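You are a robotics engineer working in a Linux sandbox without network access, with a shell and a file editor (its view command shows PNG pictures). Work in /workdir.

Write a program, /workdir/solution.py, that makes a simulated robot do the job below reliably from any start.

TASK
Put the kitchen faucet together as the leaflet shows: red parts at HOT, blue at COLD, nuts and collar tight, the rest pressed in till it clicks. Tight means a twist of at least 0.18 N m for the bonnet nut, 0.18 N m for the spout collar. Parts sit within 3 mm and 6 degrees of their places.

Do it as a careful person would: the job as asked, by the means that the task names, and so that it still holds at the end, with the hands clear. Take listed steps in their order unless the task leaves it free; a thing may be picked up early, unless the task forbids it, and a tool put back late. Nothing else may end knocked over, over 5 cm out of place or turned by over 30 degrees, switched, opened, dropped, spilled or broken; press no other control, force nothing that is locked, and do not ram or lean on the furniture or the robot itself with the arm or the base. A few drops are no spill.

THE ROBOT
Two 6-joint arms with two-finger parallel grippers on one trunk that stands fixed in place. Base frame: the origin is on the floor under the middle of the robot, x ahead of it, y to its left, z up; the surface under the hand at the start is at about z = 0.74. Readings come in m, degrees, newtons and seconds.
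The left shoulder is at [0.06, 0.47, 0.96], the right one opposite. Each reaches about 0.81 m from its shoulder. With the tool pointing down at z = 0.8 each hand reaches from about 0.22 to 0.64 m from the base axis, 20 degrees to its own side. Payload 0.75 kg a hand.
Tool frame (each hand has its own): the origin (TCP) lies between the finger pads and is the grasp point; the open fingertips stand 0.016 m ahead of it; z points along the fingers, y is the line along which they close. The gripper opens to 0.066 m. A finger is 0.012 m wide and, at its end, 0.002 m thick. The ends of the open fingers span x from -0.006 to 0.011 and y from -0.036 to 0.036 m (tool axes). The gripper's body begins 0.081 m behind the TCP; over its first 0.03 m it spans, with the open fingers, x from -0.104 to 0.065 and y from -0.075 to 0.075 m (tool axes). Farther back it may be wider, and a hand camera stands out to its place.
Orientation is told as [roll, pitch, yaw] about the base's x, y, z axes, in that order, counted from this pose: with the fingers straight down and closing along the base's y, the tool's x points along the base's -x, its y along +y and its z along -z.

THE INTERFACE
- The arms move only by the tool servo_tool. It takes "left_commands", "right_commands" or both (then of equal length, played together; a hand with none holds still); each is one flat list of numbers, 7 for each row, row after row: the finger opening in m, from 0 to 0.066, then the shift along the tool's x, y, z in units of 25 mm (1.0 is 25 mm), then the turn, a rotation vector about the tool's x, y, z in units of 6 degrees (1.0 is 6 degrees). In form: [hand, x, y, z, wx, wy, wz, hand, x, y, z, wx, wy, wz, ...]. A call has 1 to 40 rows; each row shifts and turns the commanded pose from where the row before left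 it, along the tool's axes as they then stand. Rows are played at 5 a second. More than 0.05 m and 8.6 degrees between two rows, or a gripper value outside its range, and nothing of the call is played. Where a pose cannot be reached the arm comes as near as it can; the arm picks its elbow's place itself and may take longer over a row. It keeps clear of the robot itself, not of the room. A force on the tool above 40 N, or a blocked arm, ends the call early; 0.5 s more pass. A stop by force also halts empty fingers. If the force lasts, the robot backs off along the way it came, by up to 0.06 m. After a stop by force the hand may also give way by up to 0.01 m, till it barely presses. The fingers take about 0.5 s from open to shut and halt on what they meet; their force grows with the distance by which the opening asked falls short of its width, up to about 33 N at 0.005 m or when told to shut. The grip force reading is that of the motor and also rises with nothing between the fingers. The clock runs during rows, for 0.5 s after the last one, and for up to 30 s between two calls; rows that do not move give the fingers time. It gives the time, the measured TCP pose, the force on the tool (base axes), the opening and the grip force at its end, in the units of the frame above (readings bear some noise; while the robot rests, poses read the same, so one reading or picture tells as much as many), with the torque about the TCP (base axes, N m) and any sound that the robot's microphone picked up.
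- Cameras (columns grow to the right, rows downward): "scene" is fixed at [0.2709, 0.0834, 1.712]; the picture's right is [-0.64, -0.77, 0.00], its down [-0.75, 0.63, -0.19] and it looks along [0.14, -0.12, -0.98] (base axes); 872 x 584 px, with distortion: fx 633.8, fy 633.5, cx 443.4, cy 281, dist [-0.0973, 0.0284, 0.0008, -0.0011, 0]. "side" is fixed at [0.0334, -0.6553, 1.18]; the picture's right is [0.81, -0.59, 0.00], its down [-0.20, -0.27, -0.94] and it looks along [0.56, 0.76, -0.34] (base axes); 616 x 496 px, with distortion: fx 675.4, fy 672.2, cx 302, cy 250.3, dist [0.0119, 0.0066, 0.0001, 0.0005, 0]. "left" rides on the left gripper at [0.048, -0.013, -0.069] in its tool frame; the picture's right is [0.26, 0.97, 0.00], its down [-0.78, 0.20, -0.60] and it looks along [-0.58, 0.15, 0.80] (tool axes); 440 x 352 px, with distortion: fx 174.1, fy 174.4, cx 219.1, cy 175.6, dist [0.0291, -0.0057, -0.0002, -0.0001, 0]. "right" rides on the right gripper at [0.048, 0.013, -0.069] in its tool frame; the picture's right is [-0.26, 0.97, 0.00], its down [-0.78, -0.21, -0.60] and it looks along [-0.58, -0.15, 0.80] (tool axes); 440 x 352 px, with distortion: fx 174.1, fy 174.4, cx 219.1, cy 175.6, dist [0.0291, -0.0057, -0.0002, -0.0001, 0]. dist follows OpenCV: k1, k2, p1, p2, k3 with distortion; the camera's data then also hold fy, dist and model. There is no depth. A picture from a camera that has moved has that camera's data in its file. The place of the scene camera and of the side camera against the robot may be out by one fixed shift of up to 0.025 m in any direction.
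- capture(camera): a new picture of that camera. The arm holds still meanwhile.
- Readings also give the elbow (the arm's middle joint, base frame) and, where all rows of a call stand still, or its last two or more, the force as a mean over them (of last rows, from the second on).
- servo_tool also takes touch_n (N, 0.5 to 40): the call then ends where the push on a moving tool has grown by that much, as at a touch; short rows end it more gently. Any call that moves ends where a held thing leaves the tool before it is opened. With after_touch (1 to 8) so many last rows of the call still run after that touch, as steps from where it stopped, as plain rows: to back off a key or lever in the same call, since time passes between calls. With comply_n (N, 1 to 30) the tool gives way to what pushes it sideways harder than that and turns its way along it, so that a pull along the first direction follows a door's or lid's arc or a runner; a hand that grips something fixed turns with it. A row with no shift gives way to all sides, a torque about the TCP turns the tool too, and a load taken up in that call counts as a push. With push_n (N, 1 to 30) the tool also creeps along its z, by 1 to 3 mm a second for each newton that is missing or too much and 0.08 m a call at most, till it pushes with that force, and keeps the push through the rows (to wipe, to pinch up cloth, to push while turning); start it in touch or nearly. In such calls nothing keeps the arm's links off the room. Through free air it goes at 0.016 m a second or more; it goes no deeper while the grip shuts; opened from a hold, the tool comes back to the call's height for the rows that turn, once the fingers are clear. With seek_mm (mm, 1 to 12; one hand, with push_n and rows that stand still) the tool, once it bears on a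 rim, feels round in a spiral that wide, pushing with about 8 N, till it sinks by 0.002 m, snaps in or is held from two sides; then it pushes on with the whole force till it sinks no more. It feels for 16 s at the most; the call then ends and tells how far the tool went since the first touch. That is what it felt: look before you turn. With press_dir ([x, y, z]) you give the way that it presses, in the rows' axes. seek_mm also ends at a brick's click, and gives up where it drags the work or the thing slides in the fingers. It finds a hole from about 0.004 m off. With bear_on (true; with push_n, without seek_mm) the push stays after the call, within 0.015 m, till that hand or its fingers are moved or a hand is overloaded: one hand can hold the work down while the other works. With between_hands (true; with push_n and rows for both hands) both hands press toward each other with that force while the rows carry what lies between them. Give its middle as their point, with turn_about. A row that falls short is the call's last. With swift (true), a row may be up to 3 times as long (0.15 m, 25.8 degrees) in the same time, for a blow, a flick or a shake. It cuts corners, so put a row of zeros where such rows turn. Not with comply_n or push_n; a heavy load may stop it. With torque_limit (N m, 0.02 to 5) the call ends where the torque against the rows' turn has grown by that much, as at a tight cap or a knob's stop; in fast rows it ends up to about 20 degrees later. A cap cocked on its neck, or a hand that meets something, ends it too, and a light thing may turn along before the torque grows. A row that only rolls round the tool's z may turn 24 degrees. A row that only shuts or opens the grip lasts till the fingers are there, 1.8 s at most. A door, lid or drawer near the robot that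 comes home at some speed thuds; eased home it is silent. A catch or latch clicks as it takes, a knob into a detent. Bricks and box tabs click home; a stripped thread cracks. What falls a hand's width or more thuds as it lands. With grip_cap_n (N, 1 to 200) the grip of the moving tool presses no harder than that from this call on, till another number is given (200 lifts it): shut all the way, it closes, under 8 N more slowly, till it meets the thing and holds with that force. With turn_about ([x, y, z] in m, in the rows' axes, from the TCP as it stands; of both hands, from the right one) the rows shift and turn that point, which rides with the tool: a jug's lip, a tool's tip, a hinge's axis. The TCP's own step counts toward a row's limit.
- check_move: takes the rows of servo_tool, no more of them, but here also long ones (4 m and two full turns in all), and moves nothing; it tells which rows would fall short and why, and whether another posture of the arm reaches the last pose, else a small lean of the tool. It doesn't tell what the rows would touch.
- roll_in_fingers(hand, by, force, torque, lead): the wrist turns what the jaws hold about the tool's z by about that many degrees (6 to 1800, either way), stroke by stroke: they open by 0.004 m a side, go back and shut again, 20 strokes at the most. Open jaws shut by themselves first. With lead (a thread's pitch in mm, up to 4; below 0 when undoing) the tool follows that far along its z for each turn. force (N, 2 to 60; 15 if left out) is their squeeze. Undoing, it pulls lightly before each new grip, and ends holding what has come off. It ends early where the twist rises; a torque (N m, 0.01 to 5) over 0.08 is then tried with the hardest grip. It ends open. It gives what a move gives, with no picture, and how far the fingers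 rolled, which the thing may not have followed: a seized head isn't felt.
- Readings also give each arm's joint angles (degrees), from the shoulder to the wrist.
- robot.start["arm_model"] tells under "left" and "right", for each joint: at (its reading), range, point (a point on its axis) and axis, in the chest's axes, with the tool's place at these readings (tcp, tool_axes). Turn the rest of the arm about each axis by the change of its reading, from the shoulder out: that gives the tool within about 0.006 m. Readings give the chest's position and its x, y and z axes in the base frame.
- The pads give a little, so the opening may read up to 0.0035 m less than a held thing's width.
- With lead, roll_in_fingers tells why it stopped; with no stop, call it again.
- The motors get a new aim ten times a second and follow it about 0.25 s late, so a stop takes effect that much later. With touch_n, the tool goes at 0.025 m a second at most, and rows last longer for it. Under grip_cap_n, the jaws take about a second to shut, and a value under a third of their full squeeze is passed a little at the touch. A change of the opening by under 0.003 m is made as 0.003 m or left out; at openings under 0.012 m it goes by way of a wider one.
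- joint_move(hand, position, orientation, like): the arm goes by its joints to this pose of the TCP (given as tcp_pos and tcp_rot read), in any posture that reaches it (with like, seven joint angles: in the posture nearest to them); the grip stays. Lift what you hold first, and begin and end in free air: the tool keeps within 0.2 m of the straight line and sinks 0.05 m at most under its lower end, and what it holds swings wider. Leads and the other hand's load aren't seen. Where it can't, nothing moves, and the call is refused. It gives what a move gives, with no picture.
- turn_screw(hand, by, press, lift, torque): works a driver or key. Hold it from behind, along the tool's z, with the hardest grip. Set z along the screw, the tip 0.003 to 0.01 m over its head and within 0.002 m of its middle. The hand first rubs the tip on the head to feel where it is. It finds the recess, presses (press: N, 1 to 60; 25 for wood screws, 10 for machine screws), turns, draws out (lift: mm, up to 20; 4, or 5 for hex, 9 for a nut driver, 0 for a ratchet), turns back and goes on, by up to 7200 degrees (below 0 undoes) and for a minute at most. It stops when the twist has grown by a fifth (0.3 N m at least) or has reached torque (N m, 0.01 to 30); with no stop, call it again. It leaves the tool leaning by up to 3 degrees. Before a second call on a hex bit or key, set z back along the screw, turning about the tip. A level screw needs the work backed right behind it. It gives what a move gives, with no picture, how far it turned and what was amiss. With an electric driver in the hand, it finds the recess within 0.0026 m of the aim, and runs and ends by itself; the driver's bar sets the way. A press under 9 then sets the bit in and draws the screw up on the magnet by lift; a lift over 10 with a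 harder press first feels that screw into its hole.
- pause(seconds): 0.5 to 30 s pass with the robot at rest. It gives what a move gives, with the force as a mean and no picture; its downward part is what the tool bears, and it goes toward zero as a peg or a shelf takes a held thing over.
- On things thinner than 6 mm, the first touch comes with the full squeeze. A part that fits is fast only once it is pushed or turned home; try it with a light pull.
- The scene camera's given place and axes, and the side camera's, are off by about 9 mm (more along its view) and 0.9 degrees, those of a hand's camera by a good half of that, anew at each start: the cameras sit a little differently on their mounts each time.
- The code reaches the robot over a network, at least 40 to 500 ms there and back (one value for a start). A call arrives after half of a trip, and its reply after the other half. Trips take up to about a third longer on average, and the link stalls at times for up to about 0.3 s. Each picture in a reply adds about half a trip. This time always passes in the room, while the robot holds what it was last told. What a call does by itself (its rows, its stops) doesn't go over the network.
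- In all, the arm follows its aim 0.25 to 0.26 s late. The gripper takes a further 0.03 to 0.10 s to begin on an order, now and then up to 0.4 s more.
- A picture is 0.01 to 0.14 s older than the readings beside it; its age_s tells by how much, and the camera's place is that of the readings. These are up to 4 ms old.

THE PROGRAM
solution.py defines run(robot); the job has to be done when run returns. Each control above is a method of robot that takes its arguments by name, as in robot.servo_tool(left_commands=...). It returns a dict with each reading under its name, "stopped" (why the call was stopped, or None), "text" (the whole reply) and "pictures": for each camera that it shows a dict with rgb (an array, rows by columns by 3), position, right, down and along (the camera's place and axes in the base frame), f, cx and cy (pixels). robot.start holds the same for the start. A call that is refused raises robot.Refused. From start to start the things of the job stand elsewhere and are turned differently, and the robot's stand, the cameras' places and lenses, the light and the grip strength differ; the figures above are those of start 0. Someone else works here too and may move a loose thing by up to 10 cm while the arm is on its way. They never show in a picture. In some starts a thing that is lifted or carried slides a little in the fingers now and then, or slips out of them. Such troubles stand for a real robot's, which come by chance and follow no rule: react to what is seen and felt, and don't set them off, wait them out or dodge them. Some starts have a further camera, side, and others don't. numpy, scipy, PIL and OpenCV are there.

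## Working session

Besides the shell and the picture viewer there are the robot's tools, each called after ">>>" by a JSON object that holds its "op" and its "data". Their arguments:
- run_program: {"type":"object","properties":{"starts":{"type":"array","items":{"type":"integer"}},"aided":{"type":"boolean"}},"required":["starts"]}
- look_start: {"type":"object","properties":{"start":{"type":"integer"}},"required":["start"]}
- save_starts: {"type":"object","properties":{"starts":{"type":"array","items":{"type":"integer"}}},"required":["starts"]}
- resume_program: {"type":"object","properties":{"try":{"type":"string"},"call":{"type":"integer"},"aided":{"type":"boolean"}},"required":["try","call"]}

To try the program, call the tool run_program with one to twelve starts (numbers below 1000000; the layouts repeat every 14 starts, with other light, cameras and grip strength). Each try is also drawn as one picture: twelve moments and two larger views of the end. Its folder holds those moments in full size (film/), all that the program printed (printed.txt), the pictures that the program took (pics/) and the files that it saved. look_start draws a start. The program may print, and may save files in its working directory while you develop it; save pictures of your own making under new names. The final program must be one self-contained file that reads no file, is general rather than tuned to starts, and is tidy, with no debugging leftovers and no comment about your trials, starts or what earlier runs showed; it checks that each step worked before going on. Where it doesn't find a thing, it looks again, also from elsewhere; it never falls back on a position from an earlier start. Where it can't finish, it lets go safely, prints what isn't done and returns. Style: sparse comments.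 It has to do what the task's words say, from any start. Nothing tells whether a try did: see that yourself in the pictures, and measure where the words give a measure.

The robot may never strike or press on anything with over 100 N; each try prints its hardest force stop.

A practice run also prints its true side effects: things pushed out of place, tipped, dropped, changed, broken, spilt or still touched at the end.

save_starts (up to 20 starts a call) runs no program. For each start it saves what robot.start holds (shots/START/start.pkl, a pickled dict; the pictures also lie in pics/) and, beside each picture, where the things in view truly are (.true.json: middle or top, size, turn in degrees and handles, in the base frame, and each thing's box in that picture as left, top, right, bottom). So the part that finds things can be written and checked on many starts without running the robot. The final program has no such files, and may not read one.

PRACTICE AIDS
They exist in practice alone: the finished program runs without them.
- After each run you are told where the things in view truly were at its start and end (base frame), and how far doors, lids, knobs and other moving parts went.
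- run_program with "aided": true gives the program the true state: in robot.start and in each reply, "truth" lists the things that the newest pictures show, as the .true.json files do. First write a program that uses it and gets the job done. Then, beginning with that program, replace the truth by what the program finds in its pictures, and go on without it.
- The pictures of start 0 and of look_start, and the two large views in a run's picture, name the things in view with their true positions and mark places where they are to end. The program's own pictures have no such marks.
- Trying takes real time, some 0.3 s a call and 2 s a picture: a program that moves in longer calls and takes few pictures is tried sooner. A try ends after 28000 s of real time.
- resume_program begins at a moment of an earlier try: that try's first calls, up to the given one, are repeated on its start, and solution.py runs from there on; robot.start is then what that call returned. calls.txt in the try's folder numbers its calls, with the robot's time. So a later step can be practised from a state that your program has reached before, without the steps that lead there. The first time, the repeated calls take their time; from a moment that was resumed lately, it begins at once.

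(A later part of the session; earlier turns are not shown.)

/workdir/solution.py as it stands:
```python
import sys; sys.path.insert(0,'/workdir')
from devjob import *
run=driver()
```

```bash
cd /workdir; ls; wc -l src/*.py; cat stub.sh; cat build.sh
```

```text
__pycache__
axes006.pkl
build.sh
cams010.pkl
dev.py
devjob.py
e1.py
e2.py
e3.py
e4.py
e5.py
e6.py
ed.py
exp.py
fr.pkl
lg.py
lib.py
mont.py
o.sh
old
pics
plot.py
prep.py
probeA.pkl
runs
sh.py
shots
solution.py
src
start0
stub.sh
t31.py
t32.py
t33.py
t34.py
t35.py
t36.py
t37.py
t38.py
t40.py
t41.py
t42.py
t43.py
t44.py
t45.py
t46.py
t47.py
t48.py
t49.py
t50.py
t51.py
t52.py
t53.py
t54.py
t55.py
t56.py
t57.py
t58.py
t59.py
t60.py
t61.py
t62.py
t63.py
t64.py
t65.py
t66.py
t67.py
t68.py
t69.py
t70.py
t71.py
t72.py
t73.py
t74.py
t75.py
t76.py
t77.py
t78.py
t79.py
t80.py
tev.py
util.py
v
   86 src/a_geom.py
  230 src/b_vision.py
  280 src/c_models.py
  317 src/d_arm.py
  228 src/e_room.py
  644 src/f_job.py
 1785 total
#!/bin/sh
cd /workdir && printf "import sys; sys.path.insert(0,'/workdir')\nfrom devjob import *\nrun=driver($1)\n" > solution.py
#!/bin/sh
cd /workdir && cat src/*.py > solution.py && python -c "import ast;ast.parse(open('solution.py').read())" && wc -l solution.py
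```

```bash
cd /workdir; sed -n 1,620p src/f_job.py
```

```text
# ---------------------------------------------------------------- the job

class Recipe:
    """How a part is taken and fitted, in mm: the grip's height over its foot, the fingers' opening and the widths that they
    may close to; the foot's height over the port where it hovers, at the rims it has to pass, at rest and at home.
    The force, in N, is the hardest that it's pressed with."""

    def __init__(self, grip, opening, widths, hover, rims, rest, home, finish, force, leans=(0, 10, 20, 28, 35, 42)):
        self.grip, self.opening, self.hover, self.rest, self.home = np.array([grip, opening, hover, rest, home]) * MM
        self.widths, self.rims = np.array(widths) * MM, np.array(rims) * MM
        self.finish, self.force, self.leans = finish, force, np.array(leans) * DEG

    def holds(self, width):
        return self.widths[0] < width < self.widths[1]

    def grasp(self, azimuth, lean, rest=np.eye(4)):
        """The tool's pose in the frame of a part that rests so."""
        x, y, z = apply(rest, self.grip * UP)
        return inv(rest) @ hand_pose([x, y, max(z, .009)], azimuth, lean) @ pose(-PAD)

    def seat(self, port):
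        return port + (PORT_TOP + self.home) * UP


RECIPES = {
    BUSHING: Recipe(27, 42, (22.5, 28), 3, [0], -17, -20, "push", 28),
    **dict.fromkeys((RED_CARTRIDGE, BLUE_CARTRIDGE), Recipe(36, 38, (12, 17.5), 3, [0], -24, -25, "push", 20)),
    COLLAR: Recipe(16, 56, (35, 42), 12, [9, 0], -5.5, -10.3, "screw", 4),
    NUT: Recipe(11, 54, (32, 38.5), 6, [0], -5, -10, "screw", 4),
    SPOUT: Recipe(85, 45, (14.5, 19), 20, [15], -23, -26, "click", 40, (45, 50, 55)),
    HANDLE: Recipe(25, 42, (19, 34), 34, [31], 17, 14.7, "click", 40),
    **dict.fromkeys((RED_BUTTON, BLUE_BUTTON), Recipe(13.3, 34, (14, 19), 50, [], 46, 42.3, "click", 28))}
STEPS = [(BUSHING, MIDDLE), (RED_CARTRIDGE, HOT), (BLUE_CARTRIDGE, COLD), (COLLAR, MIDDLE), (NUT, HOT), (NUT, COLD),
         (SPOUT, MIDDLE), (HANDLE, HOT), (HANDLE, COLD), (RED_BUTTON, HOT), (BLUE_BUTTON, COLD)]
# The left hand's x, y, z, azimuth and lean; the right hand's are their mirror images.
VIEWS = [(-.13, .11, 1.04, -15, 5), (-.06, .2, 1.03, -90, 0), (-.08, .14, 1.03, 50, 0), (-.21, .17, .94, -10, 0),
         (-.19, .05, .92, -80, 0), (-.17, .04, .93, 30, 0), (-.06, .07, .93, -40, 10), (0, .03, .92, -50, 30)]
PARK, WATCH = (-.25, .3, 1.02, 0, 0), (-.21, .08, 1.08, -20, 15)
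ROUND_ABOUT = np.arange(-180, 180, 15) * DEG
ROLLED_OVER = np.array([-25, -30, -35, -40]) * DEG  # leans that reach under the spout
TIGHT, PITCH = .3, .005 / (1050 * DEG)


def station(arm, x, y, z, azimuth, lean):
    return hand_pose([x, arm.sign * y, z], arm.sign * azimuth * DEG, lean * DEG)


def raised(T, by):
    return pose(by * UP) @ T


def backed(T, by):
    return T @ pose(-by * UP)


def approach(shape, T):
    """The tool's pose before a grasp, with the fingertips over the part."""
    return backed(T, min(shape.height - RECIPES[shape].grip + .026, .05) / -T[2, 2])


def refit(arm, views, model):
    """Fits the held part anew. Only clear evidence counts for its having swivelled or sunk between the pads."""
    shape, grip = arm.thing.shape, RECIPES[arm.thing.shape].grip
    pads, long = inv(arm.gripped) @ pose(PAD, expm([np.pi / 2, 0, 0])), shape.height > .016
    spin = spread(.01, [.01, .01, .01 if len(views) > 1 else 2])
    cov = lambda deg: adjoint(pads) @ spread([1.5, 1.5, .3], [.6, .6, deg]) @ adjoint(pads).T + spin
    swivels = pads @ lattice(*[span(.006, .002)] * 2, [0], span(20 * DEG * long, 4 * DEG)) @ inv(pads)
    drops = lattice([0], [0], [0] if shape is SPOUT else np.arange(0, grip - shape.height, -.004), [0])
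    fit = Fit(views, model, arm.gripped, cov(.7))
    slid = search(views, model, arm.gripped, cov(3 if long else 1), (swivels[:, None] @ drops).reshape(-1, 4, 4), 5)
    sideways = norm(apply(inv(slid.T) @ arm.gripped, grip * UP)[:2])
    if slid.score > (1.2 + .12 * sideways / MM) * fit.score + 2:
        fit, arm.gripped = slid, slid.T
    arm.held = fit.T
    return fit


class Descent:
    """A held part that goes straight down toward a pose, with heights counted from there."""

    def __init__(self, arm, T):
        self.arm, self.T = arm, T

    def at(self, z):
        return raised(self.T, z) @ inv(self.arm.held)

    @property
    def foot(self):
        return self.arm.held[:3, 3]

    @property
    def level(self):
        return apply(self.arm.tool, self.foot)[2] - self.T[2, 3]

    def push(self, z, force=0):
        self.arm.move(self.at(z), .004, load=-force * UP, tip=self.foot)

    def enter(self, rim, rest):
        """Takes the foot past a rim, feeling for the hole if it catches."""
        caught = lambda: self.level > max(rim - .0035, (rim + rest) / 2)
        self.push(max(rim - .005, rest))
        if caught():
            self.push(self.level, 3)
        if caught():
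            self.arm.seek()
        return not caught()

    def nestle(self):
        """Feels for a shallow hole, and goes on from the pose in which the part found it."""
        self.arm.seek()
        self.T = raised(self.arm.tool @ self.arm.held, -self.level)

    def press(self, recipe, most):
        """Presses the part on, harder and harder, and tells whether it got to where it should."""
        depth = self.level
        with contextlib.suppress(Trouble):
            for force in range(4, most + 1, 4):
                if self.arm.sounds or recipe.finish == "push" and force > 18 and depth < recipe.home + MM:
                    break
                self.push(min(self.level, recipe.rest), force)
                depth = self.level
            self.push(depth)
        if recipe.finish == "click":
            return bool(self.arm.sounds)
        return depth < (recipe.rest if recipe.finish == "screw" else recipe.home) + .003


class Job:
    def __init__(self, robot):
        self.robot, self.arms, self.room = robot, [Arm(robot, side) for side in ("left", "right")], Room()
        self.arm, self.done, self.surveys, self.faults = None, 0, 0, (Trouble, robot.Refused)

    def begin(self):
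        for arm in self.arms:
            arm.fold()
            arm.jump(arm.inverse(station(arm, *PARK)))
        self.persist("finding the faucet", self.survey)

    def persist(self, name, action, *args):
        """Tries an action anew after each trouble, looking round first if a thing has gone astray."""
        astray = False
        for _ in range(8):
            try:
                if astray or any(t.state == LOST for t in self.room.things):
                    self.survey()
                    astray = False
                return action(*args)
            except self.faults as trouble:
                print(f"{name}: {trouble}")
                astray |= isinstance(trouble, Lost)
                for arm in self.arms:
                    with contextlib.suppress(*self.faults):
                        self.back_out(arm)
        raise Trouble(f"{name}: given up")

    def build(self, shape, port):
        thing = next((t for t in self.room.things if t.shape is shape and t.state == SEATED and t.on(port)), None)
        if not thing:
            for arm in self.arms:
                if arm.thing and arm.thing.shape is not shape:
                    self.put_aside(arm)
            self.arm = next((arm for arm in self.arms if arm.thing), None) or self.fetch(shape, port)
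            thing = self.release(self.arm, port, self.insert(self.arm, port))
        self.finish(thing, port)

    def back_out(self, arm):
        """Gives up a part that has left the fingers, and takes the hand out of a tight spot."""
        if arm.thing and arm.width < SHUT:
            thing, port = arm.thing, STEPS[self.done][1]
            thing.T = arm.tool @ arm.held
            if thing.on(port) and thing.p[2] < PORT_TOP + RECIPES[thing.shape].hover:
                self.release(arm, port)
            else:
                thing.state, arm.thing = LOST, None
        if arm.thing or self.room.gaps(apply(arm.tool, gripper_points(arm.width))).min() < .01:
            arm.failures.append(arm.tool)
            if not arm.thing:
                arm.grip(max(arm.opening, arm.width + .012))
            self.withdraw(arm)

    def withdraw(self, arm, by=.035):
        """Lifts a hand, or draws it back along its fingers if it's empty."""
        here = arm.tool
        inward = pose(-by / 4 * heading(arm.azimuth(here[:3, 3])))
        goals = [raised(here, by) if arm.thing else backed(here, by), inward @ raised(here, by), raised(here, by / 2)]
        for goal in [goal for goal in goals if arm.inverse(goal) is not None][:1]:
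            arm.move(goal, .008, load=0)

    def other(self, arm):
        return self.arms[arm is self.arms[0]]

    def go(self, arm, goal, opening=None):
        path = Roadmap(self.room, arm, arm.reach(goal), max(arm.width, opening or 0), self.other(arm)).find()
        if not path:
            arm.failures.append(goal)
            raise Trouble(f"no free way for the {arm.side} hand to {goal[:3, 3].round(3)}")
        arm.follow(path, opening=opening)

    def park(self, arm):
        if norm(arm.miss(station(arm, *PARK))[:3]) > .04:
            self.go(arm, station(arm, *PARK))

    def travel(self, arm, goal, opening=None):
        self.park(self.other(arm))
        self.go(arm, goal, opening)

    # Looking

    def look(self, arm):
        pic = arm.look()
        arm.register(pic, self.room.faucet)
        return pic

    def overhead(self):
        """The scene camera's picture, placed by the faucet in it, or None."""
        pic = Picture(self.robot.capture(camera="scene")["pictures"]["scene"])
        pic.T = pose(np.mean([arm.errors[:3] for arm in self.arms], 0)) @ self.arms[0].base @ pic.T
        fit = find_faucet(pic, self.room.faucet, spread(20, 1.2))
        if fit:
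            pic.T = inv(fit.T) @ pic.T
            return pic

    def tour(self, arm, change):
        """Calibrates an arm on the faucet in a round of views, and returns their pictures."""
        pics = []
        for goal in [station(arm, *(view + change)) for view in VIEWS]:
            if (arm.sightings or goal[2, 3] > 1) and self.room.strain(arm, [goal], gripper_points(OPEN + .02)) < 5:
                self.travel(arm, goal, None if arm.thing else OPEN)
                if not arm.finger_fit:
                    arm.find_fingers()
                pics.append(self.look(arm))
        if len(arm.sightings) < 3 or not arm.finger_fit:
            raise Trouble(f"the {arm.side} camera hasn't made out the faucet and its own fingers")
        for pic in reversed(pics):
            arm.register(pic, self.room.faucet)
        arm.calibrate()
        for pic in pics:
            pic.T = arm.camera_jacobian(pic.q)[0]
        return pics

    def survey(self):
        """Finds the loose things, each time from slightly different views, and from some more if one is missing."""
        pics = []
        for _ in range(2):
            turn, self.surveys = 2.4 * self.surveys, self.surveys + 1
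            for arm in self.arms:
                pics += self.tour(arm, np.r_[.02 * heading(turn), 15 * np.sin(turn), 0] * (turn > 0))
            if self.room.take_stock(pics):
                break
        for thing in self.room.things:
            thing.doubtful = thing.stance.tilt or self.surveys > 1 and thing.shape in STANCES and thing.p[2] < TABLE + 2 * MM

    def examine(self, thing):
        """Tells by close views from several sides how a thing lies that may have toppled."""
        pics, T = [], thing.T @ inv(thing.stance.rest)
        for arm, turn in itertools.product(sorted(self.arms, key=lambda a: -a.sign * thing.p[1]), (-70, 0, 70)):
            goal = backed(hand_pose(T[:3, 3], arm.azimuth(thing.p) + turn * DEG, 15 * DEG), .085)
            if len(pics) < 3 and self.room.strain(arm, [goal], gripper_points(OPEN + .02)) < 8:
                self.travel(arm, goal, OPEN)
                pics.append(self.look(arm))
        if pics:
            fit, stance = likeliest(pics, STANCES[thing.shape], T[:2, 3])
            if fit.quality < .3:
                raise thing.lost()
            thing.lay(fit.T, stance)
        thing.doubtful = False

    def locate(self, arm, thing, wide=False):
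        """Looks at a loose thing from close by. Tells how far it is from where it was thought to be."""
        pic, before, T = self.look(arm), thing.p, thing.T @ inv(thing.stance.rest)
        fits = [fit_upright([pic], thing.stance, T)]
        if wide and thing.shape is not SPOUT:
            fits += [fit for fit, _ in sweep([pic], thing.stance, T[:2, 3] + VICINITY, T[2, 3], 3)]
        fit = max(fits, key=lambda f: f.score * (1.4 if f is fits[0] else not self.room.taken(thing.shape, f.T, thing)))
        if fit.quality < .3:
            raise thing.lost()
        thing.lay(fit.T, thing.stance)
        return norm(thing.p - before)

    def inspect(self, arm, watcher=None):
        """Measures how the part sits in the fingers, and where the faucet is. The spout's turn takes views from afar."""
        shape, pic = arm.thing.shape, arm.look()
        if arm.width < SHUT:
            raise Trouble("it has left the fingers")
        behind = copy.deepcopy(pic)
        for hull in shape.hulls():
            behind.cover(apply(inv(arm.eye) @ arm.held, hull), 5)
        arm.register(behind, self.room.faucet)
        bare = shape is SPOUT and not (watcher and (arm.tool @ arm.held)[2, 3] < PORT_TOP)
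        views, model = [(pic, arm.eye)], BARE_SPOUT if bare else STANCES[shape][0] if arm.thing.stance.tilt else shape
        if watcher:
            views += [(far, inv(arm.tool) @ far.T) for far in (self.look(watcher), self.overhead()) if far]
            moves = lattice([0], span(.004, .002), [0], span(12 * DEG, 1.5 * DEG))
            turned = search(views[1:], model, arm.held, spread([2, 2, 1], [1.5, 1.5, 4]), moves, 4)
            arm.gripped = arm.gripped @ upright(0, yaw_of(inv(arm.gripped) @ turned.T))
        fit = refit(arm, views, model)
        if bare:
            slip = pose(SPOUT.slip(pic, inv(arm.eye) @ arm.held) * UP)
            arm.held, arm.gripped = arm.held @ slip, arm.gripped @ slip
        return fit

    def check(self, arm, thing, port):
        """Tells how far over its home a part is seen to sit on a port, or None if it isn't there."""
        pic, recipe = self.look(arm), RECIPES[thing.shape]
        home = upright(recipe.seat(port), thing.yaw)
        rises = lattice([0], [0], np.arange(-.002, recipe.hover - recipe.home, .001), [0])
        fit = search([(pic, pic.T)], thing.shape, home, spread([.4, .4, 3], [.5, .5, 4 if thing.shape.period else .01]), rises)
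        if fit.quality > .33:
            thing.T = fit.T
            return fit.T[2, 3] - home[2, 3]

    # Planning

    def berth(self, arm, thing, grasp, foot, stance=None):
        """The strain and the yaw of the easiest way to set a part on a port or, in some stance, on the table.

        A lying part isn't left with its top away from the arm, which couldn't right it then."""
< truncated lines 320-327 >
...and the pose of the easiest grasp at a lean."""
        shape, recipe = thing.shape, RECIPES[thing.shape]
        azimuths = {HANDLE: np.arange(1, 8, 2) * np.pi / 4, SPOUT: np.array([75, 90]) * DEG}.get(shape, ROUND_ABOUT)
        if thing.stance.tilt and thing.stance.period:
            azimuths = 0, np.pi
        grasps = [recipe.grasp(azimuth, lean, thing.stance.rest) for azimuth in azimuths]
        ends = [(grasp, thing.T @ grasp) for grasp in grasps if shape is not HANDLE or grasp[2, 2] < -.55]
        strain, grasp = self.room.easiest(arm, thing, [(grasp, [T, approach(shape, T), raised(T, .04)]) for grasp, T in ends])
        return strain + 4 * (lean < 0), arm, grasp

    def plan(self, thing, foot, stance=None):
        """The strain, the arm and the grasp with which a thing is best taken to a port, or to the table."""
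        best = np.inf, None, None
        for leans in (RECIPES[thing.shape].leans, ROLLED_OVER)[:2 if stance else 1]:
            options = [self.grasp(arm, thing, lean) for arm in self.arms for lean in leans if best[0] > 7]
            for strain, arm, grasp in sorted(options, key=first):
                if strain < best[0]:
                    best = min(best, (strain + self.berth(arm, thing, grasp, foot, stance)[0], arm, grasp), key=first)
        return best

    def effort(self, thing, T, home, later):
        """The strain of taking a thing home from a pose, with some further things in the way."""
        before = self.room.things, thing.T
        self.room.things, thing.T = self.room.things + later, T
        strain = self.plan(thing, home)[0]
        self.room.things, thing.T = before
        return strain

    def relay(self, thing, home, later=()):
        """A plan to stand a thing where it's easier to take, if that's worth it."""
        best, plan = self.effort(thing, thing.T, home, list(later)), None
        for spot in self.room.clearings(thing, home[1]):
            if best < 7:
                break
            there, arm, grasp = self.plan(thing, spot, thing.shape)
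            if there + 3 < best:
                T = upright(spot, self.berth(arm, thing, grasp, spot, thing.shape)[1])
                strain = there + 2 + self.effort(thing, T, home, list(later))
                if strain < best:
                    best, plan = strain, (arm, grasp, spot, thing.shape)
        return plan

    def resting_place(self, arm, thing, grasp):
        """The strain, the place and the stance for putting a thing down, as upright as the grasp allows."""
        best = np.inf, thing.p, thing.shape
        for stance in STANCES.get(thing.shape, [thing.shape]):
            for spot in self.room.clearings(thing, arm.sign * .1)[:4] if 20 * stance.tilt < best[0] else []:
                best = min(best, (20 * stance.tilt + self.berth(arm, thing, grasp, spot, stance)[0], spot, stance), key=first)
        return best

    def righting(self, thing):
        """A plan to lay a toppled thing nearer to upright or, failing that, to turn it to where this is easier."""
        best = np.inf, None
        for strain, arm, grasp in sorted((self.grasp(arm, thing, lean * DEG) for arm in self.arms for lean in range(-40, 51, 10)), key=first):
            if strain < best[0]:
                there, *where = self.resting_place(arm, thing, grasp)
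                best = min(best, (strain + there, (arm, grasp, *where)), key=first)
        return best[1]

    # Handling

    def choose(self, shape, port):
        loose = [t for t in self.room.things if t.shape is shape and t.state == LOOSE]
        if not loose:
            raise Lost(f"no {shape.name} in sight")
        return max(loose, key=lambda t: t.on(port) + t.p[1] * port[1])

    def stage(self, shape, port, later=()):
        """Moves a part across the table till a hand that can fit it can also take it."""
        for _ in range(6):
            thing = self.choose(shape, port)
            if thing.doubtful:
                self.examine(thing)
            plan = self.righting(thing) if thing.stance.tilt else shape is not SPOUT and self.relay(thing, RECIPES[shape].seat(port), later)
            if not plan:
                break
            arm, grasp, spot, stance = plan
            if self.pick(arm, thing, grasp):
                self.set_down(arm, spot, stance)
        return thing

    def fetch(self, shape, port):
        """Gets a part into a hand. What the spout will bar the way to is moved beforehand."""
        if shape is SPOUT:
            for step in STEPS[self.done + 1:]:
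                self.stage(*step, [Thing(SPOUT, upright(RECIPES[SPOUT].seat(port)))])
        for _ in range(4):
            thing = self.stage(shape, port)
            _, arm, grasp = self.plan(thing, RECIPES[shape].seat(port))
            if not arm:
                raise Lost(f"the {shape.name} is out of reach")
            if self.pick(arm, thing, grasp):
                return arm
        raise Lost(f"couldn't get hold of the {shape.name}")

    def pick(self, arm, thing, grasp):
        """Takes a thing, unless it turns out to stand elsewhere."""
        shape, recipe = thing.shape, RECIPES[thing.shape]
        goal = lambda back=0.: backed(thing.T @ grasp, back)
        self.travel(arm, approach(shape, goal()), recipe.opening)
        if self.locate(arm, thing, True) > .008:
            return False
        for back, pace in ((.016, .012), (0, .006)):
            arm.move(goal(back), pace)
            arm.settle(goal(back), within=(.8 if back == 0 else 2) * MM)
            self.locate(arm, thing)
        arm.settle(goal(), within=MM, tries=2)
        with contextlib.suppress(Trouble):
            arm.grip(0, grip_cap_n=7)
        arm.grip(0, grip_cap_n=200)
        if not recipe.holds(arm.width):
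            arm.failures.append(goal())
            self.let_go(arm, recipe)
            raise thing.lost()
        arm.thing, arm.held, thing.state = thing, inv(arm.tool) @ thing.T, HELD
        arm.held[1, 3] -= apply(arm.held, recipe.grip * UP)[1]
        arm.gripped = arm.held
        edge = np.clip(thing.p[:2], *SLAB_BOX[:, :2])
        away, reach = np.r_[thing.p[:2] - edge, 0], .035 if shape is HANDLE else shape.radius + .004
        if thing.p[2] < TABLE + 2 * MM and 0 < norm(away) < reach:
            arm.move(pose(away * (reach / norm(away) - 1) + 2 * MM * UP) @ arm.tool, .006, load=0)
        start = arm.tool
        for lift in (.02, .04, .062)[:3 if shape is SPOUT else 2]:
            arm.move(raised(start, lift), .008, load=0)
        self.inspect(arm)
        if shape is SPOUT and (arm.tool @ arm.held)[2, 3] < thing.p[2] + .035:
            arm.move(raised(arm.tool, thing.p[2] - (arm.tool @ arm.held)[2, 3]), .008, load=0)
            thing.state = LOOSE
            self.let_go(arm, recipe)
            return False
        return True

    def let_go(self, arm, recipe):
        arm.grip(recipe.opening)
        arm.thing = None
        self.withdraw(arm, .03)

    def set_down(self, arm, spot, stance):
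        thing = arm.thing
        yaw = self.berth(arm, thing, inv(arm.held), spot, stance)[1]
        if yaw is None:
            raise Trouble(f"no room to put the {thing.shape.name} down")
        down = Descent(arm, upright(spot, yaw) @ stance.rest)
        self.travel(arm, down.at(.03))
        self.inspect(arm)
        for z in (.008, .002):
            arm.move(down.at(z), .006)
            arm.settle(down.at(z), down.foot)
        down.push(-.002)
        T = arm.tool @ arm.held @ inv(stance.rest)
        thing.state, thing.doubtful = LOOSE, thing.stance.tilt > 0
        thing.lay(upright([*T[:2, 3], TABLE], yaw_of(T)), stance)
        self.let_go(arm, RECIPES[thing.shape])

    def put_aside(self, arm):
        self.set_down(arm, *self.resting_place(arm, arm.thing, inv(arm.held))[1:])

    def release(self, arm, port, home=False):
        """Leaves the held part on a port."""
        thing, T = arm.thing, arm.tool @ arm.held
        thing.lay(upright(port + T[2, 3] * UP, yaw_of(T)), thing.shape)
        thing.state, thing.home = SEATED, home
        self.let_go(arm, RECIPES[thing.shape])
        return thing

    def finish(self, thing, port):
        """Tightens or presses a part that needs it and makes sure, if need be from a second view, that it's home."""
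        recipe = RECIPES[thing.shape]
        if recipe.finish == "screw":
            self.screw(thing, port)
        elif recipe.finish == "click" and not thing.home:
            thing.home = thing.shape is not SPOUT and self.tamp(thing, port)
        arm, rises = self.arm, []
        for back in (0, .03, .06):
            if back:
                self.go(arm, pose([-back / 2, 0, back / 2]) @ arm.tool)
            rise = self.check(arm, thing, port)
            if rise is not None and rise < .0028 and (thing.home or recipe.finish != "click"):
                thing.T, thing.state = upright(recipe.seat(port), thing.yaw), FITTED
                return
            rises += [] if rise is None else [rise]
        if not rises:
            raise thing.lost()
        thing.state = SEATED if recipe.finish == "screw" else LOOSE
        raise Trouble(f"the {thing.shape.name} isn't home")

    def insert(self, arm, port):
        """Seats the held part on a port, and tells whether it could also be pressed home."""
        shape, recipe = arm.thing.shape, RECIPES[arm.thing.shape]
        strain, yaw = self.berth(arm, arm.thing, inv(arm.held), recipe.seat(port))
        if strain == np.inf:
            self.put_aside(arm)
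            raise Trouble(f"the {shape.name} sits askew in the fingers")
        mouth, watcher = upright(port + PORT_TOP * UP, yaw), self.other(arm) if shape is SPOUT else None
        self.travel(arm, Descent(arm, mouth).at(self.room.top(port) - PORT_TOP + .018))
        if watcher:
            self.go(watcher, station(watcher, *WATCH), OPEN)
        for attempt in range(4):
            down = Descent(arm, mouth)
            self.align(down, recipe.hover, watcher)
            arm.sounds.clear()
            if all(down.enter(rim, recipe.rest) for rim in recipe.rims):
                down.push(recipe.rest)
                if watcher:
                    self.align(down, recipe.rest, watcher)
                if not len(recipe.rims) and not down.press(recipe, 8):
                    down.nestle()
                home = down.press(recipe, recipe.force)
                if home or not recipe.holds(arm.width) or attempt and down.level < recipe.rest + MM:
                    return home
            down.push(down.level)
            down.push(recipe.hover + .003)
        if shape in STANCES:
            thing = arm.thing
            self.put_aside(arm)
            thing.doubtful = True
        raise Trouble(f"the {shape.name} won't go in")

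    def tamp(self, thing, port):
        """Presses a seated part home with the fingertips, which stand as they did when they let it go."""
        arm, recipe = self.arm, RECIPES[thing.shape]
        up, tips = arm.held[:3, 2], finger_section(0, 1, 0) * [1, 0, 1]
        arm.held = pose(tips[(tips @ up).argmin()] - thing.shape.height * up, arm.held[:3, :3])
        down = Descent(arm, upright(port + PORT_TOP * UP, thing.yaw))
        self.travel(arm, down.at(recipe.rest + .015), .008)
        self.look(arm)
        arm.move(down.at(recipe.rest + .004), .004)
        arm.settle(down.at(recipe.rest + .004), down.foot)
        arm.sounds.clear()
        home = down.press(recipe, 36)
        down.push(recipe.rest + .005)
        self.let_go(arm, recipe)
        return home

    def align(self, down, z, watcher):
        arm = down.arm
        for i in range(4):
            self.inspect(arm, watcher)
            miss = arm.miss(down.at(z), down.foot)
            if i and norm(miss[:2]) < (.5 + .3 * i) * MM and abs(miss[2]) < 2 * MM and norm(miss[3:]) < 1.5 * DEG:
                return
            if norm(miss[:3]) > 4 * MM or norm(miss[3:]) > 3 * DEG:
                arm.move(down.at(z), .005)
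            arm.settle(down.at(z), down.foot, .5 * MM)

    def strokes(self, thing, port):
        """The arm, the lean and the azimuths for the longest easy stroke round a port."""
        recipe, options = RECIPES[thing.shape], []
        home, body = pose(recipe.seat(port)), gripper_points(recipe.opening)
        for arm, lean in itertools.product(self.arms, recipe.leans):
            azimuths = arm.azimuth(port) + np.arange(60, -61, -10) * DEG
            grasps = [home @ recipe.grasp(a, lean) for a in azimuths]
            strains = np.array([self.room.strain(arm, [T, backed(T, .03)], body, thing) for T in grasps])
            options += [(strains[i:j + 1].max() ** 1.5 + 20 / (j - i), arm, lean, np.linspace(azimuths[i], azimuths[j], (j - i + 3) // 2))
                        for i, j in itertools.combinations(range(len(azimuths)), 2) if j > i + 1]
        strain, *best = min(options, key=first)
        if strain == np.inf:
            raise Trouble(f"no room to turn the {thing.shape.name}")
        return best

    def screw(self, thing, port):
        """Turns a nut down stroke by stroke, till it has twice held out against the grip."""
        recipe = RECIPES[thing.shape]
        arm, lean, azimuths = self.strokes(thing, port)
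        at = lambda azimuth: pose(thing.p) @ recipe.grasp(azimuth, lean)
        arc = lambda a, b: [q for q in (arm.inverse(at(x)) for x in np.linspace(a, b, 2 + int(abs(b - a) / (7.5 * DEG)))[1:]) if q is not None]
        self.arm, turned, tight, twists = arm, 0., 0, []
        thing.T = upright(port + np.clip(thing.p[2], PORT_TOP + recipe.home, PORT_TOP + recipe.rest) * UP)
        self.travel(arm, backed(at(azimuths[0]), .03), recipe.opening)
        arm.move(at(azimuths[0]), .01)
        self.look(arm)
        while tight < 2:
            if turned > 2000 * DEG:
                raise Trouble(f"the {thing.shape.name} doesn't get tight")
            arm.settle(at(azimuths[0]), within=1.2 * MM, tries=2)
            arm.grip(0, grip_cap_n=21 if turned < 1300 * DEG else 200)
            if not recipe.holds(arm.width):
                arm.grip(recipe.opening)
                self.withdraw(arm)
                if self.check(arm, thing, port) is None:
                    raise thing.lost()
                raise Trouble(f"the fingers missed the {thing.shape.name}")
            for a, b in zip(azimuths, azimuths[1:]):
                arm.follow(arc(a, b), load=-3 * UP * (turned < 200 * DEG))
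                twists.append(arm.torque[2])
                turned += a - b
                tight += int(np.clip((twists[-1] - np.clip(np.median(twists), .08, .2)) / TIGHT, 0, 2))
                thing.T[2, 3] = max(thing.p[2] - PITCH * (a - b), PORT_TOP + recipe.home)
                if tight >= 2:
                    break
            arm.follow(arc(a, b)[-1:], load=0, opening=recipe.opening, rest=3)
            if tight < 2:
                arm.follow(arc(b, azimuths[0]))
        self.withdraw(arm, .03)
```

```bash
cd /workdir; sed -n 316,330p src/f_job.py; echo ......; sed -n 620,650p src/f_job.py; echo; cat src/e_room.py
```

```text
    def berth(self, arm, thing, grasp, foot, stance=None):
        """The strain and the yaw of the easiest way to set a part on a port or, in some stance, on the table.

        A lying part isn't left with its top away from the arm, which couldn't right it then."""
        yaws = np.arange(0, 2 * np.pi, thing.shape.period) if thing.shape.period and not stance else ROUND_ABOUT
        if stance and stance.tilt:
            yaws = yaws[np.cos(yaws - arm.azimuth(foot)) < .1]
        ends = [(yaw, upright(foot, yaw) @ (stance or thing.shape).rest @ grasp) for yaw in yaws]
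        return self.room.easiest(arm, thing, [(yaw, [T, raised(T, .05), backed(T, .03)]) for yaw, T in ends])

    def grasp(self, arm, thing, lean):
        """The strain and the pose of the easiest grasp at a lean."""
        shape, recipe = thing.shape, RECIPES[thing.shape]
        azimuths = {HANDLE: np.arange(1, 8, 2) * np.pi / 4, SPOUT: np.array([75, 90]) * DEG}.get(shape, ROUND_ABOUT)
        if thing.stance.tilt and thing.stance.period:
......
        self.withdraw(arm, .03)

    def leave(self):
        """Puts down what a hand still holds and takes the hands clear."""
        for arm in self.arms:
            try:
                if arm.thing:
                    self.put_aside(arm)
                self.park(arm)
            except self.faults as trouble:
                print(trouble)


def run(robot):
    job = Job(robot)
    try:
        job.begin()
        for step in STEPS:
            job.persist(step[0].name, job.build, *step)
            job.done += 1
    except job.faults as trouble:
        print(trouble)
    job.leave()
    left = [shape.name for shape, _ in STEPS[job.done:]]
    print("Not fitted: " + ", ".join(left) if left else "The faucet is together.")



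# ---------------------------------------------------------------- the work area

LOOSE, HELD, SEATED, FITTED, LOST = range(5)
VICINITY = np.array([[-.03], [.03]])


class Thing:
    def __init__(self, shape, T, stance=None):
        self.shape, self.state, self.home, self.doubtful = shape, LOOSE, False, False
        self.lay(T, stance or shape)

    def lay(self, T, stance):
        self.T, self.stance = T @ stance.rest, stance if stance.tilt else self.shape

    @property
    def p(self):
        return self.T[:3, 3]

    @property
    def yaw(self):
        return yaw_of(self.T)

    def on(self, port):
        return norm((self.p - port)[:2]) < .008 and self.p[2] > SLAB

    def lost(self):
        """The thing still counts as being in the way till stock is taken anew."""
        self.state = LOST
        return Lost(f"the {self.shape.name} isn't in its place")


class Room:
    """What stands where, in the faucet's frame."""

    def __init__(self):
        self.things = []

    def faucet(self, eye):
        """The edges of the faucet as far as it's built."""
        fitted = [(t.shape, t.T, apply(inv(t.T), eye)) for t in self.things if t.state == FITTED and t.shape is not SPOUT]
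        edges = joined([faucet_body(eye)] + [placed(T, shape(near)) for shape, T, near in fitted])
        seen = np.ones(len(edges[0]), bool)
        for shape, T, near in fitted:
            seen &= ~shape.hides(apply(inv(T), edges[0]), near)
        return [e[seen] for e in edges]

    def top(self, port):
        """The height of what's built on a port."""
        return max([PORT_TOP] + [t.p[2] + t.shape.height for t in self.things if t.state == FITTED and t.on(port)])

    def gaps(self, P, skip=None):
        """The distance of each point from the furniture, the faucet and the things, but for the table."""
        leaflet = np.c_[.11 + .4 * (P[:, 2] - TABLE) - P[:, 0], abs(P[:, 1] - .07) - .26, P[:, 2] - 1.02]
        gaps = [outside(leaflet), outside(SHELF - P[:, :2]), box_distance(P, *SLAB_BOX),
                box_distance(P, (-.031, -.135, 0), (.031, .135, DECK))]
        gaps = np.min(gaps + [cylinder_distance(P - centre, outer, 0, PORT_TOP) for centre, outer, _ in PORTS], 0)
        for thing in self.things:
            near = abs(P - thing.p).max(1) < (.3 if thing.shape.period > np.pi else .11)
            if thing is not skip and thing.state != HELD and near.any():
                gaps[near] = np.minimum(gaps[near], thing.shape.distance(apply(inv(thing.T), P[near])))
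        return gaps

    def strain(self, arm, poses, body, skip=None, bound=np.inf):
        """How awkward and how cramped the worst of some poses of a hand is. From the bound on it counts as endless."""
        worst, q = 0., None
        for T in poses:
            q = arm.inverse(T, q) if T[2, 2] < -.4 else None
            if q is None or not arm.allows(q, 1):
                return np.inf
            strain = norm([max(0, 66 * DEG - q[2]) / (15 * DEG), q[3] / (60 * DEG), q[5] / (100 * DEG), np.arccos(-T[2, 2]) / (40 * DEG)]) ** 2
            strain += 4 * sum(norm(untwist(inv(T) @ bad) / np.repeat([.04, 12 * DEG], 3)) < 1 for bad in arm.failures)
            if strain < bound:
                P = arm.outline(q, body)
                behind = np.minimum(norm(P - T[:3, 3], axis=1), .15)
                gap = (np.minimum(self.gaps(P + 4 * MM * UP, skip), P[:, 2] + 5 * MM - TABLE) - .03 * behind).min()
                strain += (max(0, .012 - gap) / .004) ** 2 if gap > -.002 else np.inf
            if strain >= bound:
                return np.inf
            worst = max(worst, strain)
        return worst

    def easiest(self, arm, thing, options):
        """The least strain, and its choice, among pairs of a choice and the poses that a hand takes for it round a thing."""
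        facing = lambda T: np.cos(bearing(T[:3, 2] - .4 * T[:3, 0]) - arm.azimuth(T[:3, 3]))
        best, body = (np.inf, None), gripper_points(RECIPES[thing.shape].opening)
        for choice, poses in sorted((o for o in options if facing(o[1][0]) > -.25), key=lambda o: -facing(o[1][0])):
            best = min(best, (self.strain(arm, poses, body, thing, best[0]), choice), key=first)
        return best

    def clearings(self, thing, side):
        """Free places on the table between the arms, some way apart, the best first. Side is a y to tend to."""
        spots = grid((-.22, -.14, TABLE), (-.1, .14, TABLE), .015)[::2]
        free = np.min([self.gaps(spots + z * UP, thing) for z in (.01, .03)], 0)
        merit = np.minimum(free, .06) - norm(spots[:, :2] - [-.17, side / 2], axis=1) / 8
        return [T[:3, 3] for T in peaks(np.array([pose(p) for p in spots]), merit, 6, .04)]

    def haunts(self, shape, pics, count):
        """Fits of a shape, each with its stance, and the quality that they need: batch by batch, the likeliest places first."""
        board, hole = HOLES.get(shape, (None, (0, 0, 0)))
        hole = np.array(hole) * MM
        yield [(fit_upright(pics, shape, upright([*apply(t.T, hole)[:2], TABLE + hole[2]], t.yaw)), shape)
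               for t in self.things if t.shape is board], .33
        if shape in ZONES:
            yield sweep(pics, shape, ZONES[shape], TABLE, count), .38
        fits = sweep(pics, shape, ZONES[SPOUT_BOARD] if shape is SPOUT else BENCH, TABLE + hole[2], count)
        yield fits + [fit for stance in STANCES.get(shape, []) for fit in sweep(pics, stance, BENCH, TABLE, count)], .38

    def take_stock(self, pics):
        """Finds the things on the table anew in pictures, and tells whether all are there."""
        self.things = [t for t in self.things if t.state == HELD or t.state != LOST and t.p[2] > SLAB]
        for shape, count in STOCK:
            missing = lambda: sum(t.shape is shape for t in self.things) < count
            batches = self.haunts(shape, pics, count + 4)
            while missing() and (batch := next(batches, None)):
                for fit, stance in sorted(batch[0], key=lambda f: -f[0].quality * f[0].support / (f[0].support + 20)):
                    if missing() and fit.quality > batch[1] and not self.taken(shape, fit.T):
                        self.things.append(Thing(shape, fit.T, stance))
        return len(self.things) == sum(count for _, count in STOCK)

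    def taken(self, shape, T, skip=None):
        """Tells whether another part stands in that place, or a board or the slab lies over it."""
        others, P = [t for t in self.things if t is not skip and t.state != HELD], T[None, :3, 3] + 5 * MM * UP
        roofs = [t.shape.distance(apply(inv(t.T), P)) for t in others if isinstance(t.shape, Board)] + [box_distance(P, *SLAB_BOX)]
        near = any(norm((t.p - P[0])[:2]) < .02 for t in others if isinstance(t.shape, Part))
        return isinstance(shape, Part) and (near or T[2, 3] < TABLE + MM and np.min(roofs) < 0)


def fit_upright(pics, stance, T):
    """Fits a thing that rests on something level."""
    views = [(pic, pic.T) for pic in pics if norm(pic.T[:3, 3] - T[:3, 3]) < .45]
    return Fit(views, stance, T, spread([3, 3, .3], [1 if stance is SPOUT else .3] * 2 + [8 if stance.period else .01]))


def sweep(pics, stance, area, z, count):
    """The likeliest fits of a stance in an area, each paired with it. Boards and the spout come in roughly square."""
    step = 6 * DEG if stance.period > np.pi and not stance.tilt else 15 * DEG
    yaws = span(36 * DEG, step) if step < 15 * DEG else np.arange(0, stance.period or step, step)
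    return [(fit_upright(pics, stance, T), stance) for T in scan(pics, stance, *area, z, yaws, count)]


def likeliest(pics, stances, place):
    """The best fit near a place on the table, and its stance. Each picture may be a little off on its own."""
    merit = lambda fit, stance: sum(Fit([(pic, pic.T)], stance, fit.T, spread(1, .5), (2, 1.5, 1.5)).score for pic in pics)
    fits = [fit for stance in stances for fit in sweep(pics, stance, place + VICINITY, TABLE, 5)]
    return max(fits, key=lambda fit: merit(*fit))


class Roadmap:
    """Finds a way between two postures of an arm that keeps clear of everything."""

    LEVERS = np.array([.6, .55, .45, .22, .22, .12])

    def __init__(self, room, arm, end, opening, other):
        self.room, self.arm, self.other, self.nodes = room, arm, inv(other.tool), [arm.q, end]
        self.body = gripper_points(opening)
        if arm.thing:
            self.body = np.r_[self.body, apply(arm.held, arm.thing.shape.points)]
        self.ends = [(P, self.gaps(P)) for P in (arm.outline(q, self.body) for q in self.nodes)]
        self.edges = {}

    def gaps(self, P):
        hand = box_distance(apply(self.other, P), GRIPPER_BODY.min(0), [*GRIPPER_BODY.max(0)[:2], .016])
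        return np.minimum(np.minimum(self.room.gaps(P), hand), P[:, 2] - TABLE)

    def toll(self, postures):
        """The price of being near things in each posture. What is near at an end needs only draw away."""
        P = np.array([self.arm.outline(q, self.body) for q in postures])
        gaps = self.gaps(P.reshape(-1, 3)).reshape(P.shape[:2])
        enough = np.minimum(*(gap - MM + .2 * norm(P - Q, axis=2) for Q, gap in self.ends))
        lack = lambda margin: np.maximum(np.minimum(enough, margin) - gaps, 0).max(1)
        return np.where(lack(.006) > 0, np.inf, (lack(.03) / .008) ** 2)

    def price(self, a, b):
        length = norm((b - a) * self.LEVERS)
        for n in (3, int(length / .012) + 1):
            postures = a + (np.arange(n)[:, None] + .5) / n * (b - a)
            tolls = self.toll(postures)
            if tolls.max() == np.inf or not all(map(self.arm.allows, postures[n // 6::n // 3 + 1])):
                return np.inf
        return .03 + length * (1 + tolls.mean()) + .05 * tolls.max()

    def grow(self, count, random):
        """Adds postures round and between the ends, mostly over and in front of them."""
        a, b = (self.arm.forward(q)[0][:3, 3] for q in self.nodes[:2])
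        for _ in range(count):
            shares = np.clip(random.uniform(-.7, 1.7) + random.normal(0, 1, 3) * random.integers(2), 0, 1)
            q, far = self.nodes[0] + shares.mean() * (self.nodes[1] - self.nodes[0]), random.uniform(.02, .15)
            shift = random.normal([-.4, .2 * self.arm.sign, .5], .6) * far
            turn = random.normal(0, 1, 3) * [1.2, 1.2, 3] * far * random.integers(2)
            q = self.arm.inverse(pose(a + shares * (b - a) + shift, expm(turn) @ self.arm.forward(q)[0][:3, :3]), q)
            if q is not None and self.arm.allows(q, .5) and self.toll([q])[0] < 6:
                self.nodes.append(q)

    def cheapest(self, among, caution, patience):
        """The cheapest chain among some nodes. An edge is only priced once a promising chain uses it."""
        nodes, best = np.array(self.nodes)[among], (np.inf, [])
        lengths, tolls = norm((nodes[:, None] - nodes) * self.LEVERS, axis=2), self.toll(nodes)
        prices = .03 + lengths * (1 + caution * lengths + (tolls[:, None] + tolls) / 2)
        for _ in range(patience):
            totals, before = dijkstra(prices, indices=0, return_predecessors=True)
            if totals[1] >= best[0]:
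                break
            chain = [1]
            while chain[0]:
                chain.insert(0, before[chain[0]])
            for i, j in zip(chain, chain[1:]):
                if (among[i], among[j]) not in self.edges:
                    self.edges[among[i], among[j]] = self.price(nodes[i], nodes[j])
                prices[i, j] = self.edges[among[i], among[j]]
                if prices[i, j] == np.inf:
                    break
            best = min(best, (prices[chain[:-1], chain[1:]].sum(), [among[i] for i in chain]))
        return best

    def find(self):
        """Joint angles along the way, closer together where it's tight."""
        random, length = np.random.default_rng(len(self.arm.sightings)), norm((self.nodes[1] - self.nodes[0]) * self.LEVERS)
        best = self.cheapest([0, 1], 0, 1)
        for count, fair in ((80, 1.3), (120, 2.5), (250, np.inf)):
            if best[0] >= fair * (length + .05):
                self.grow(count, random)
                chain = self.cheapest(list(range(len(self.nodes))), 6, count)[1]
                best = min(best, self.cheapest([0, 1, *chain[1:-1]], 0, 30))
        legs = [(self.nodes[i], self.nodes[j]) for i, j in zip(best[1], best[1][1:])]
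        paces = [.035 / np.sqrt(1 + min(self.toll(np.linspace(a, b, 7)).max(), 8)) for a, b in legs]
        return [q for (a, b), pace in zip(legs, paces) for q in self.arm.swing(a, b, pace)[0]]
```

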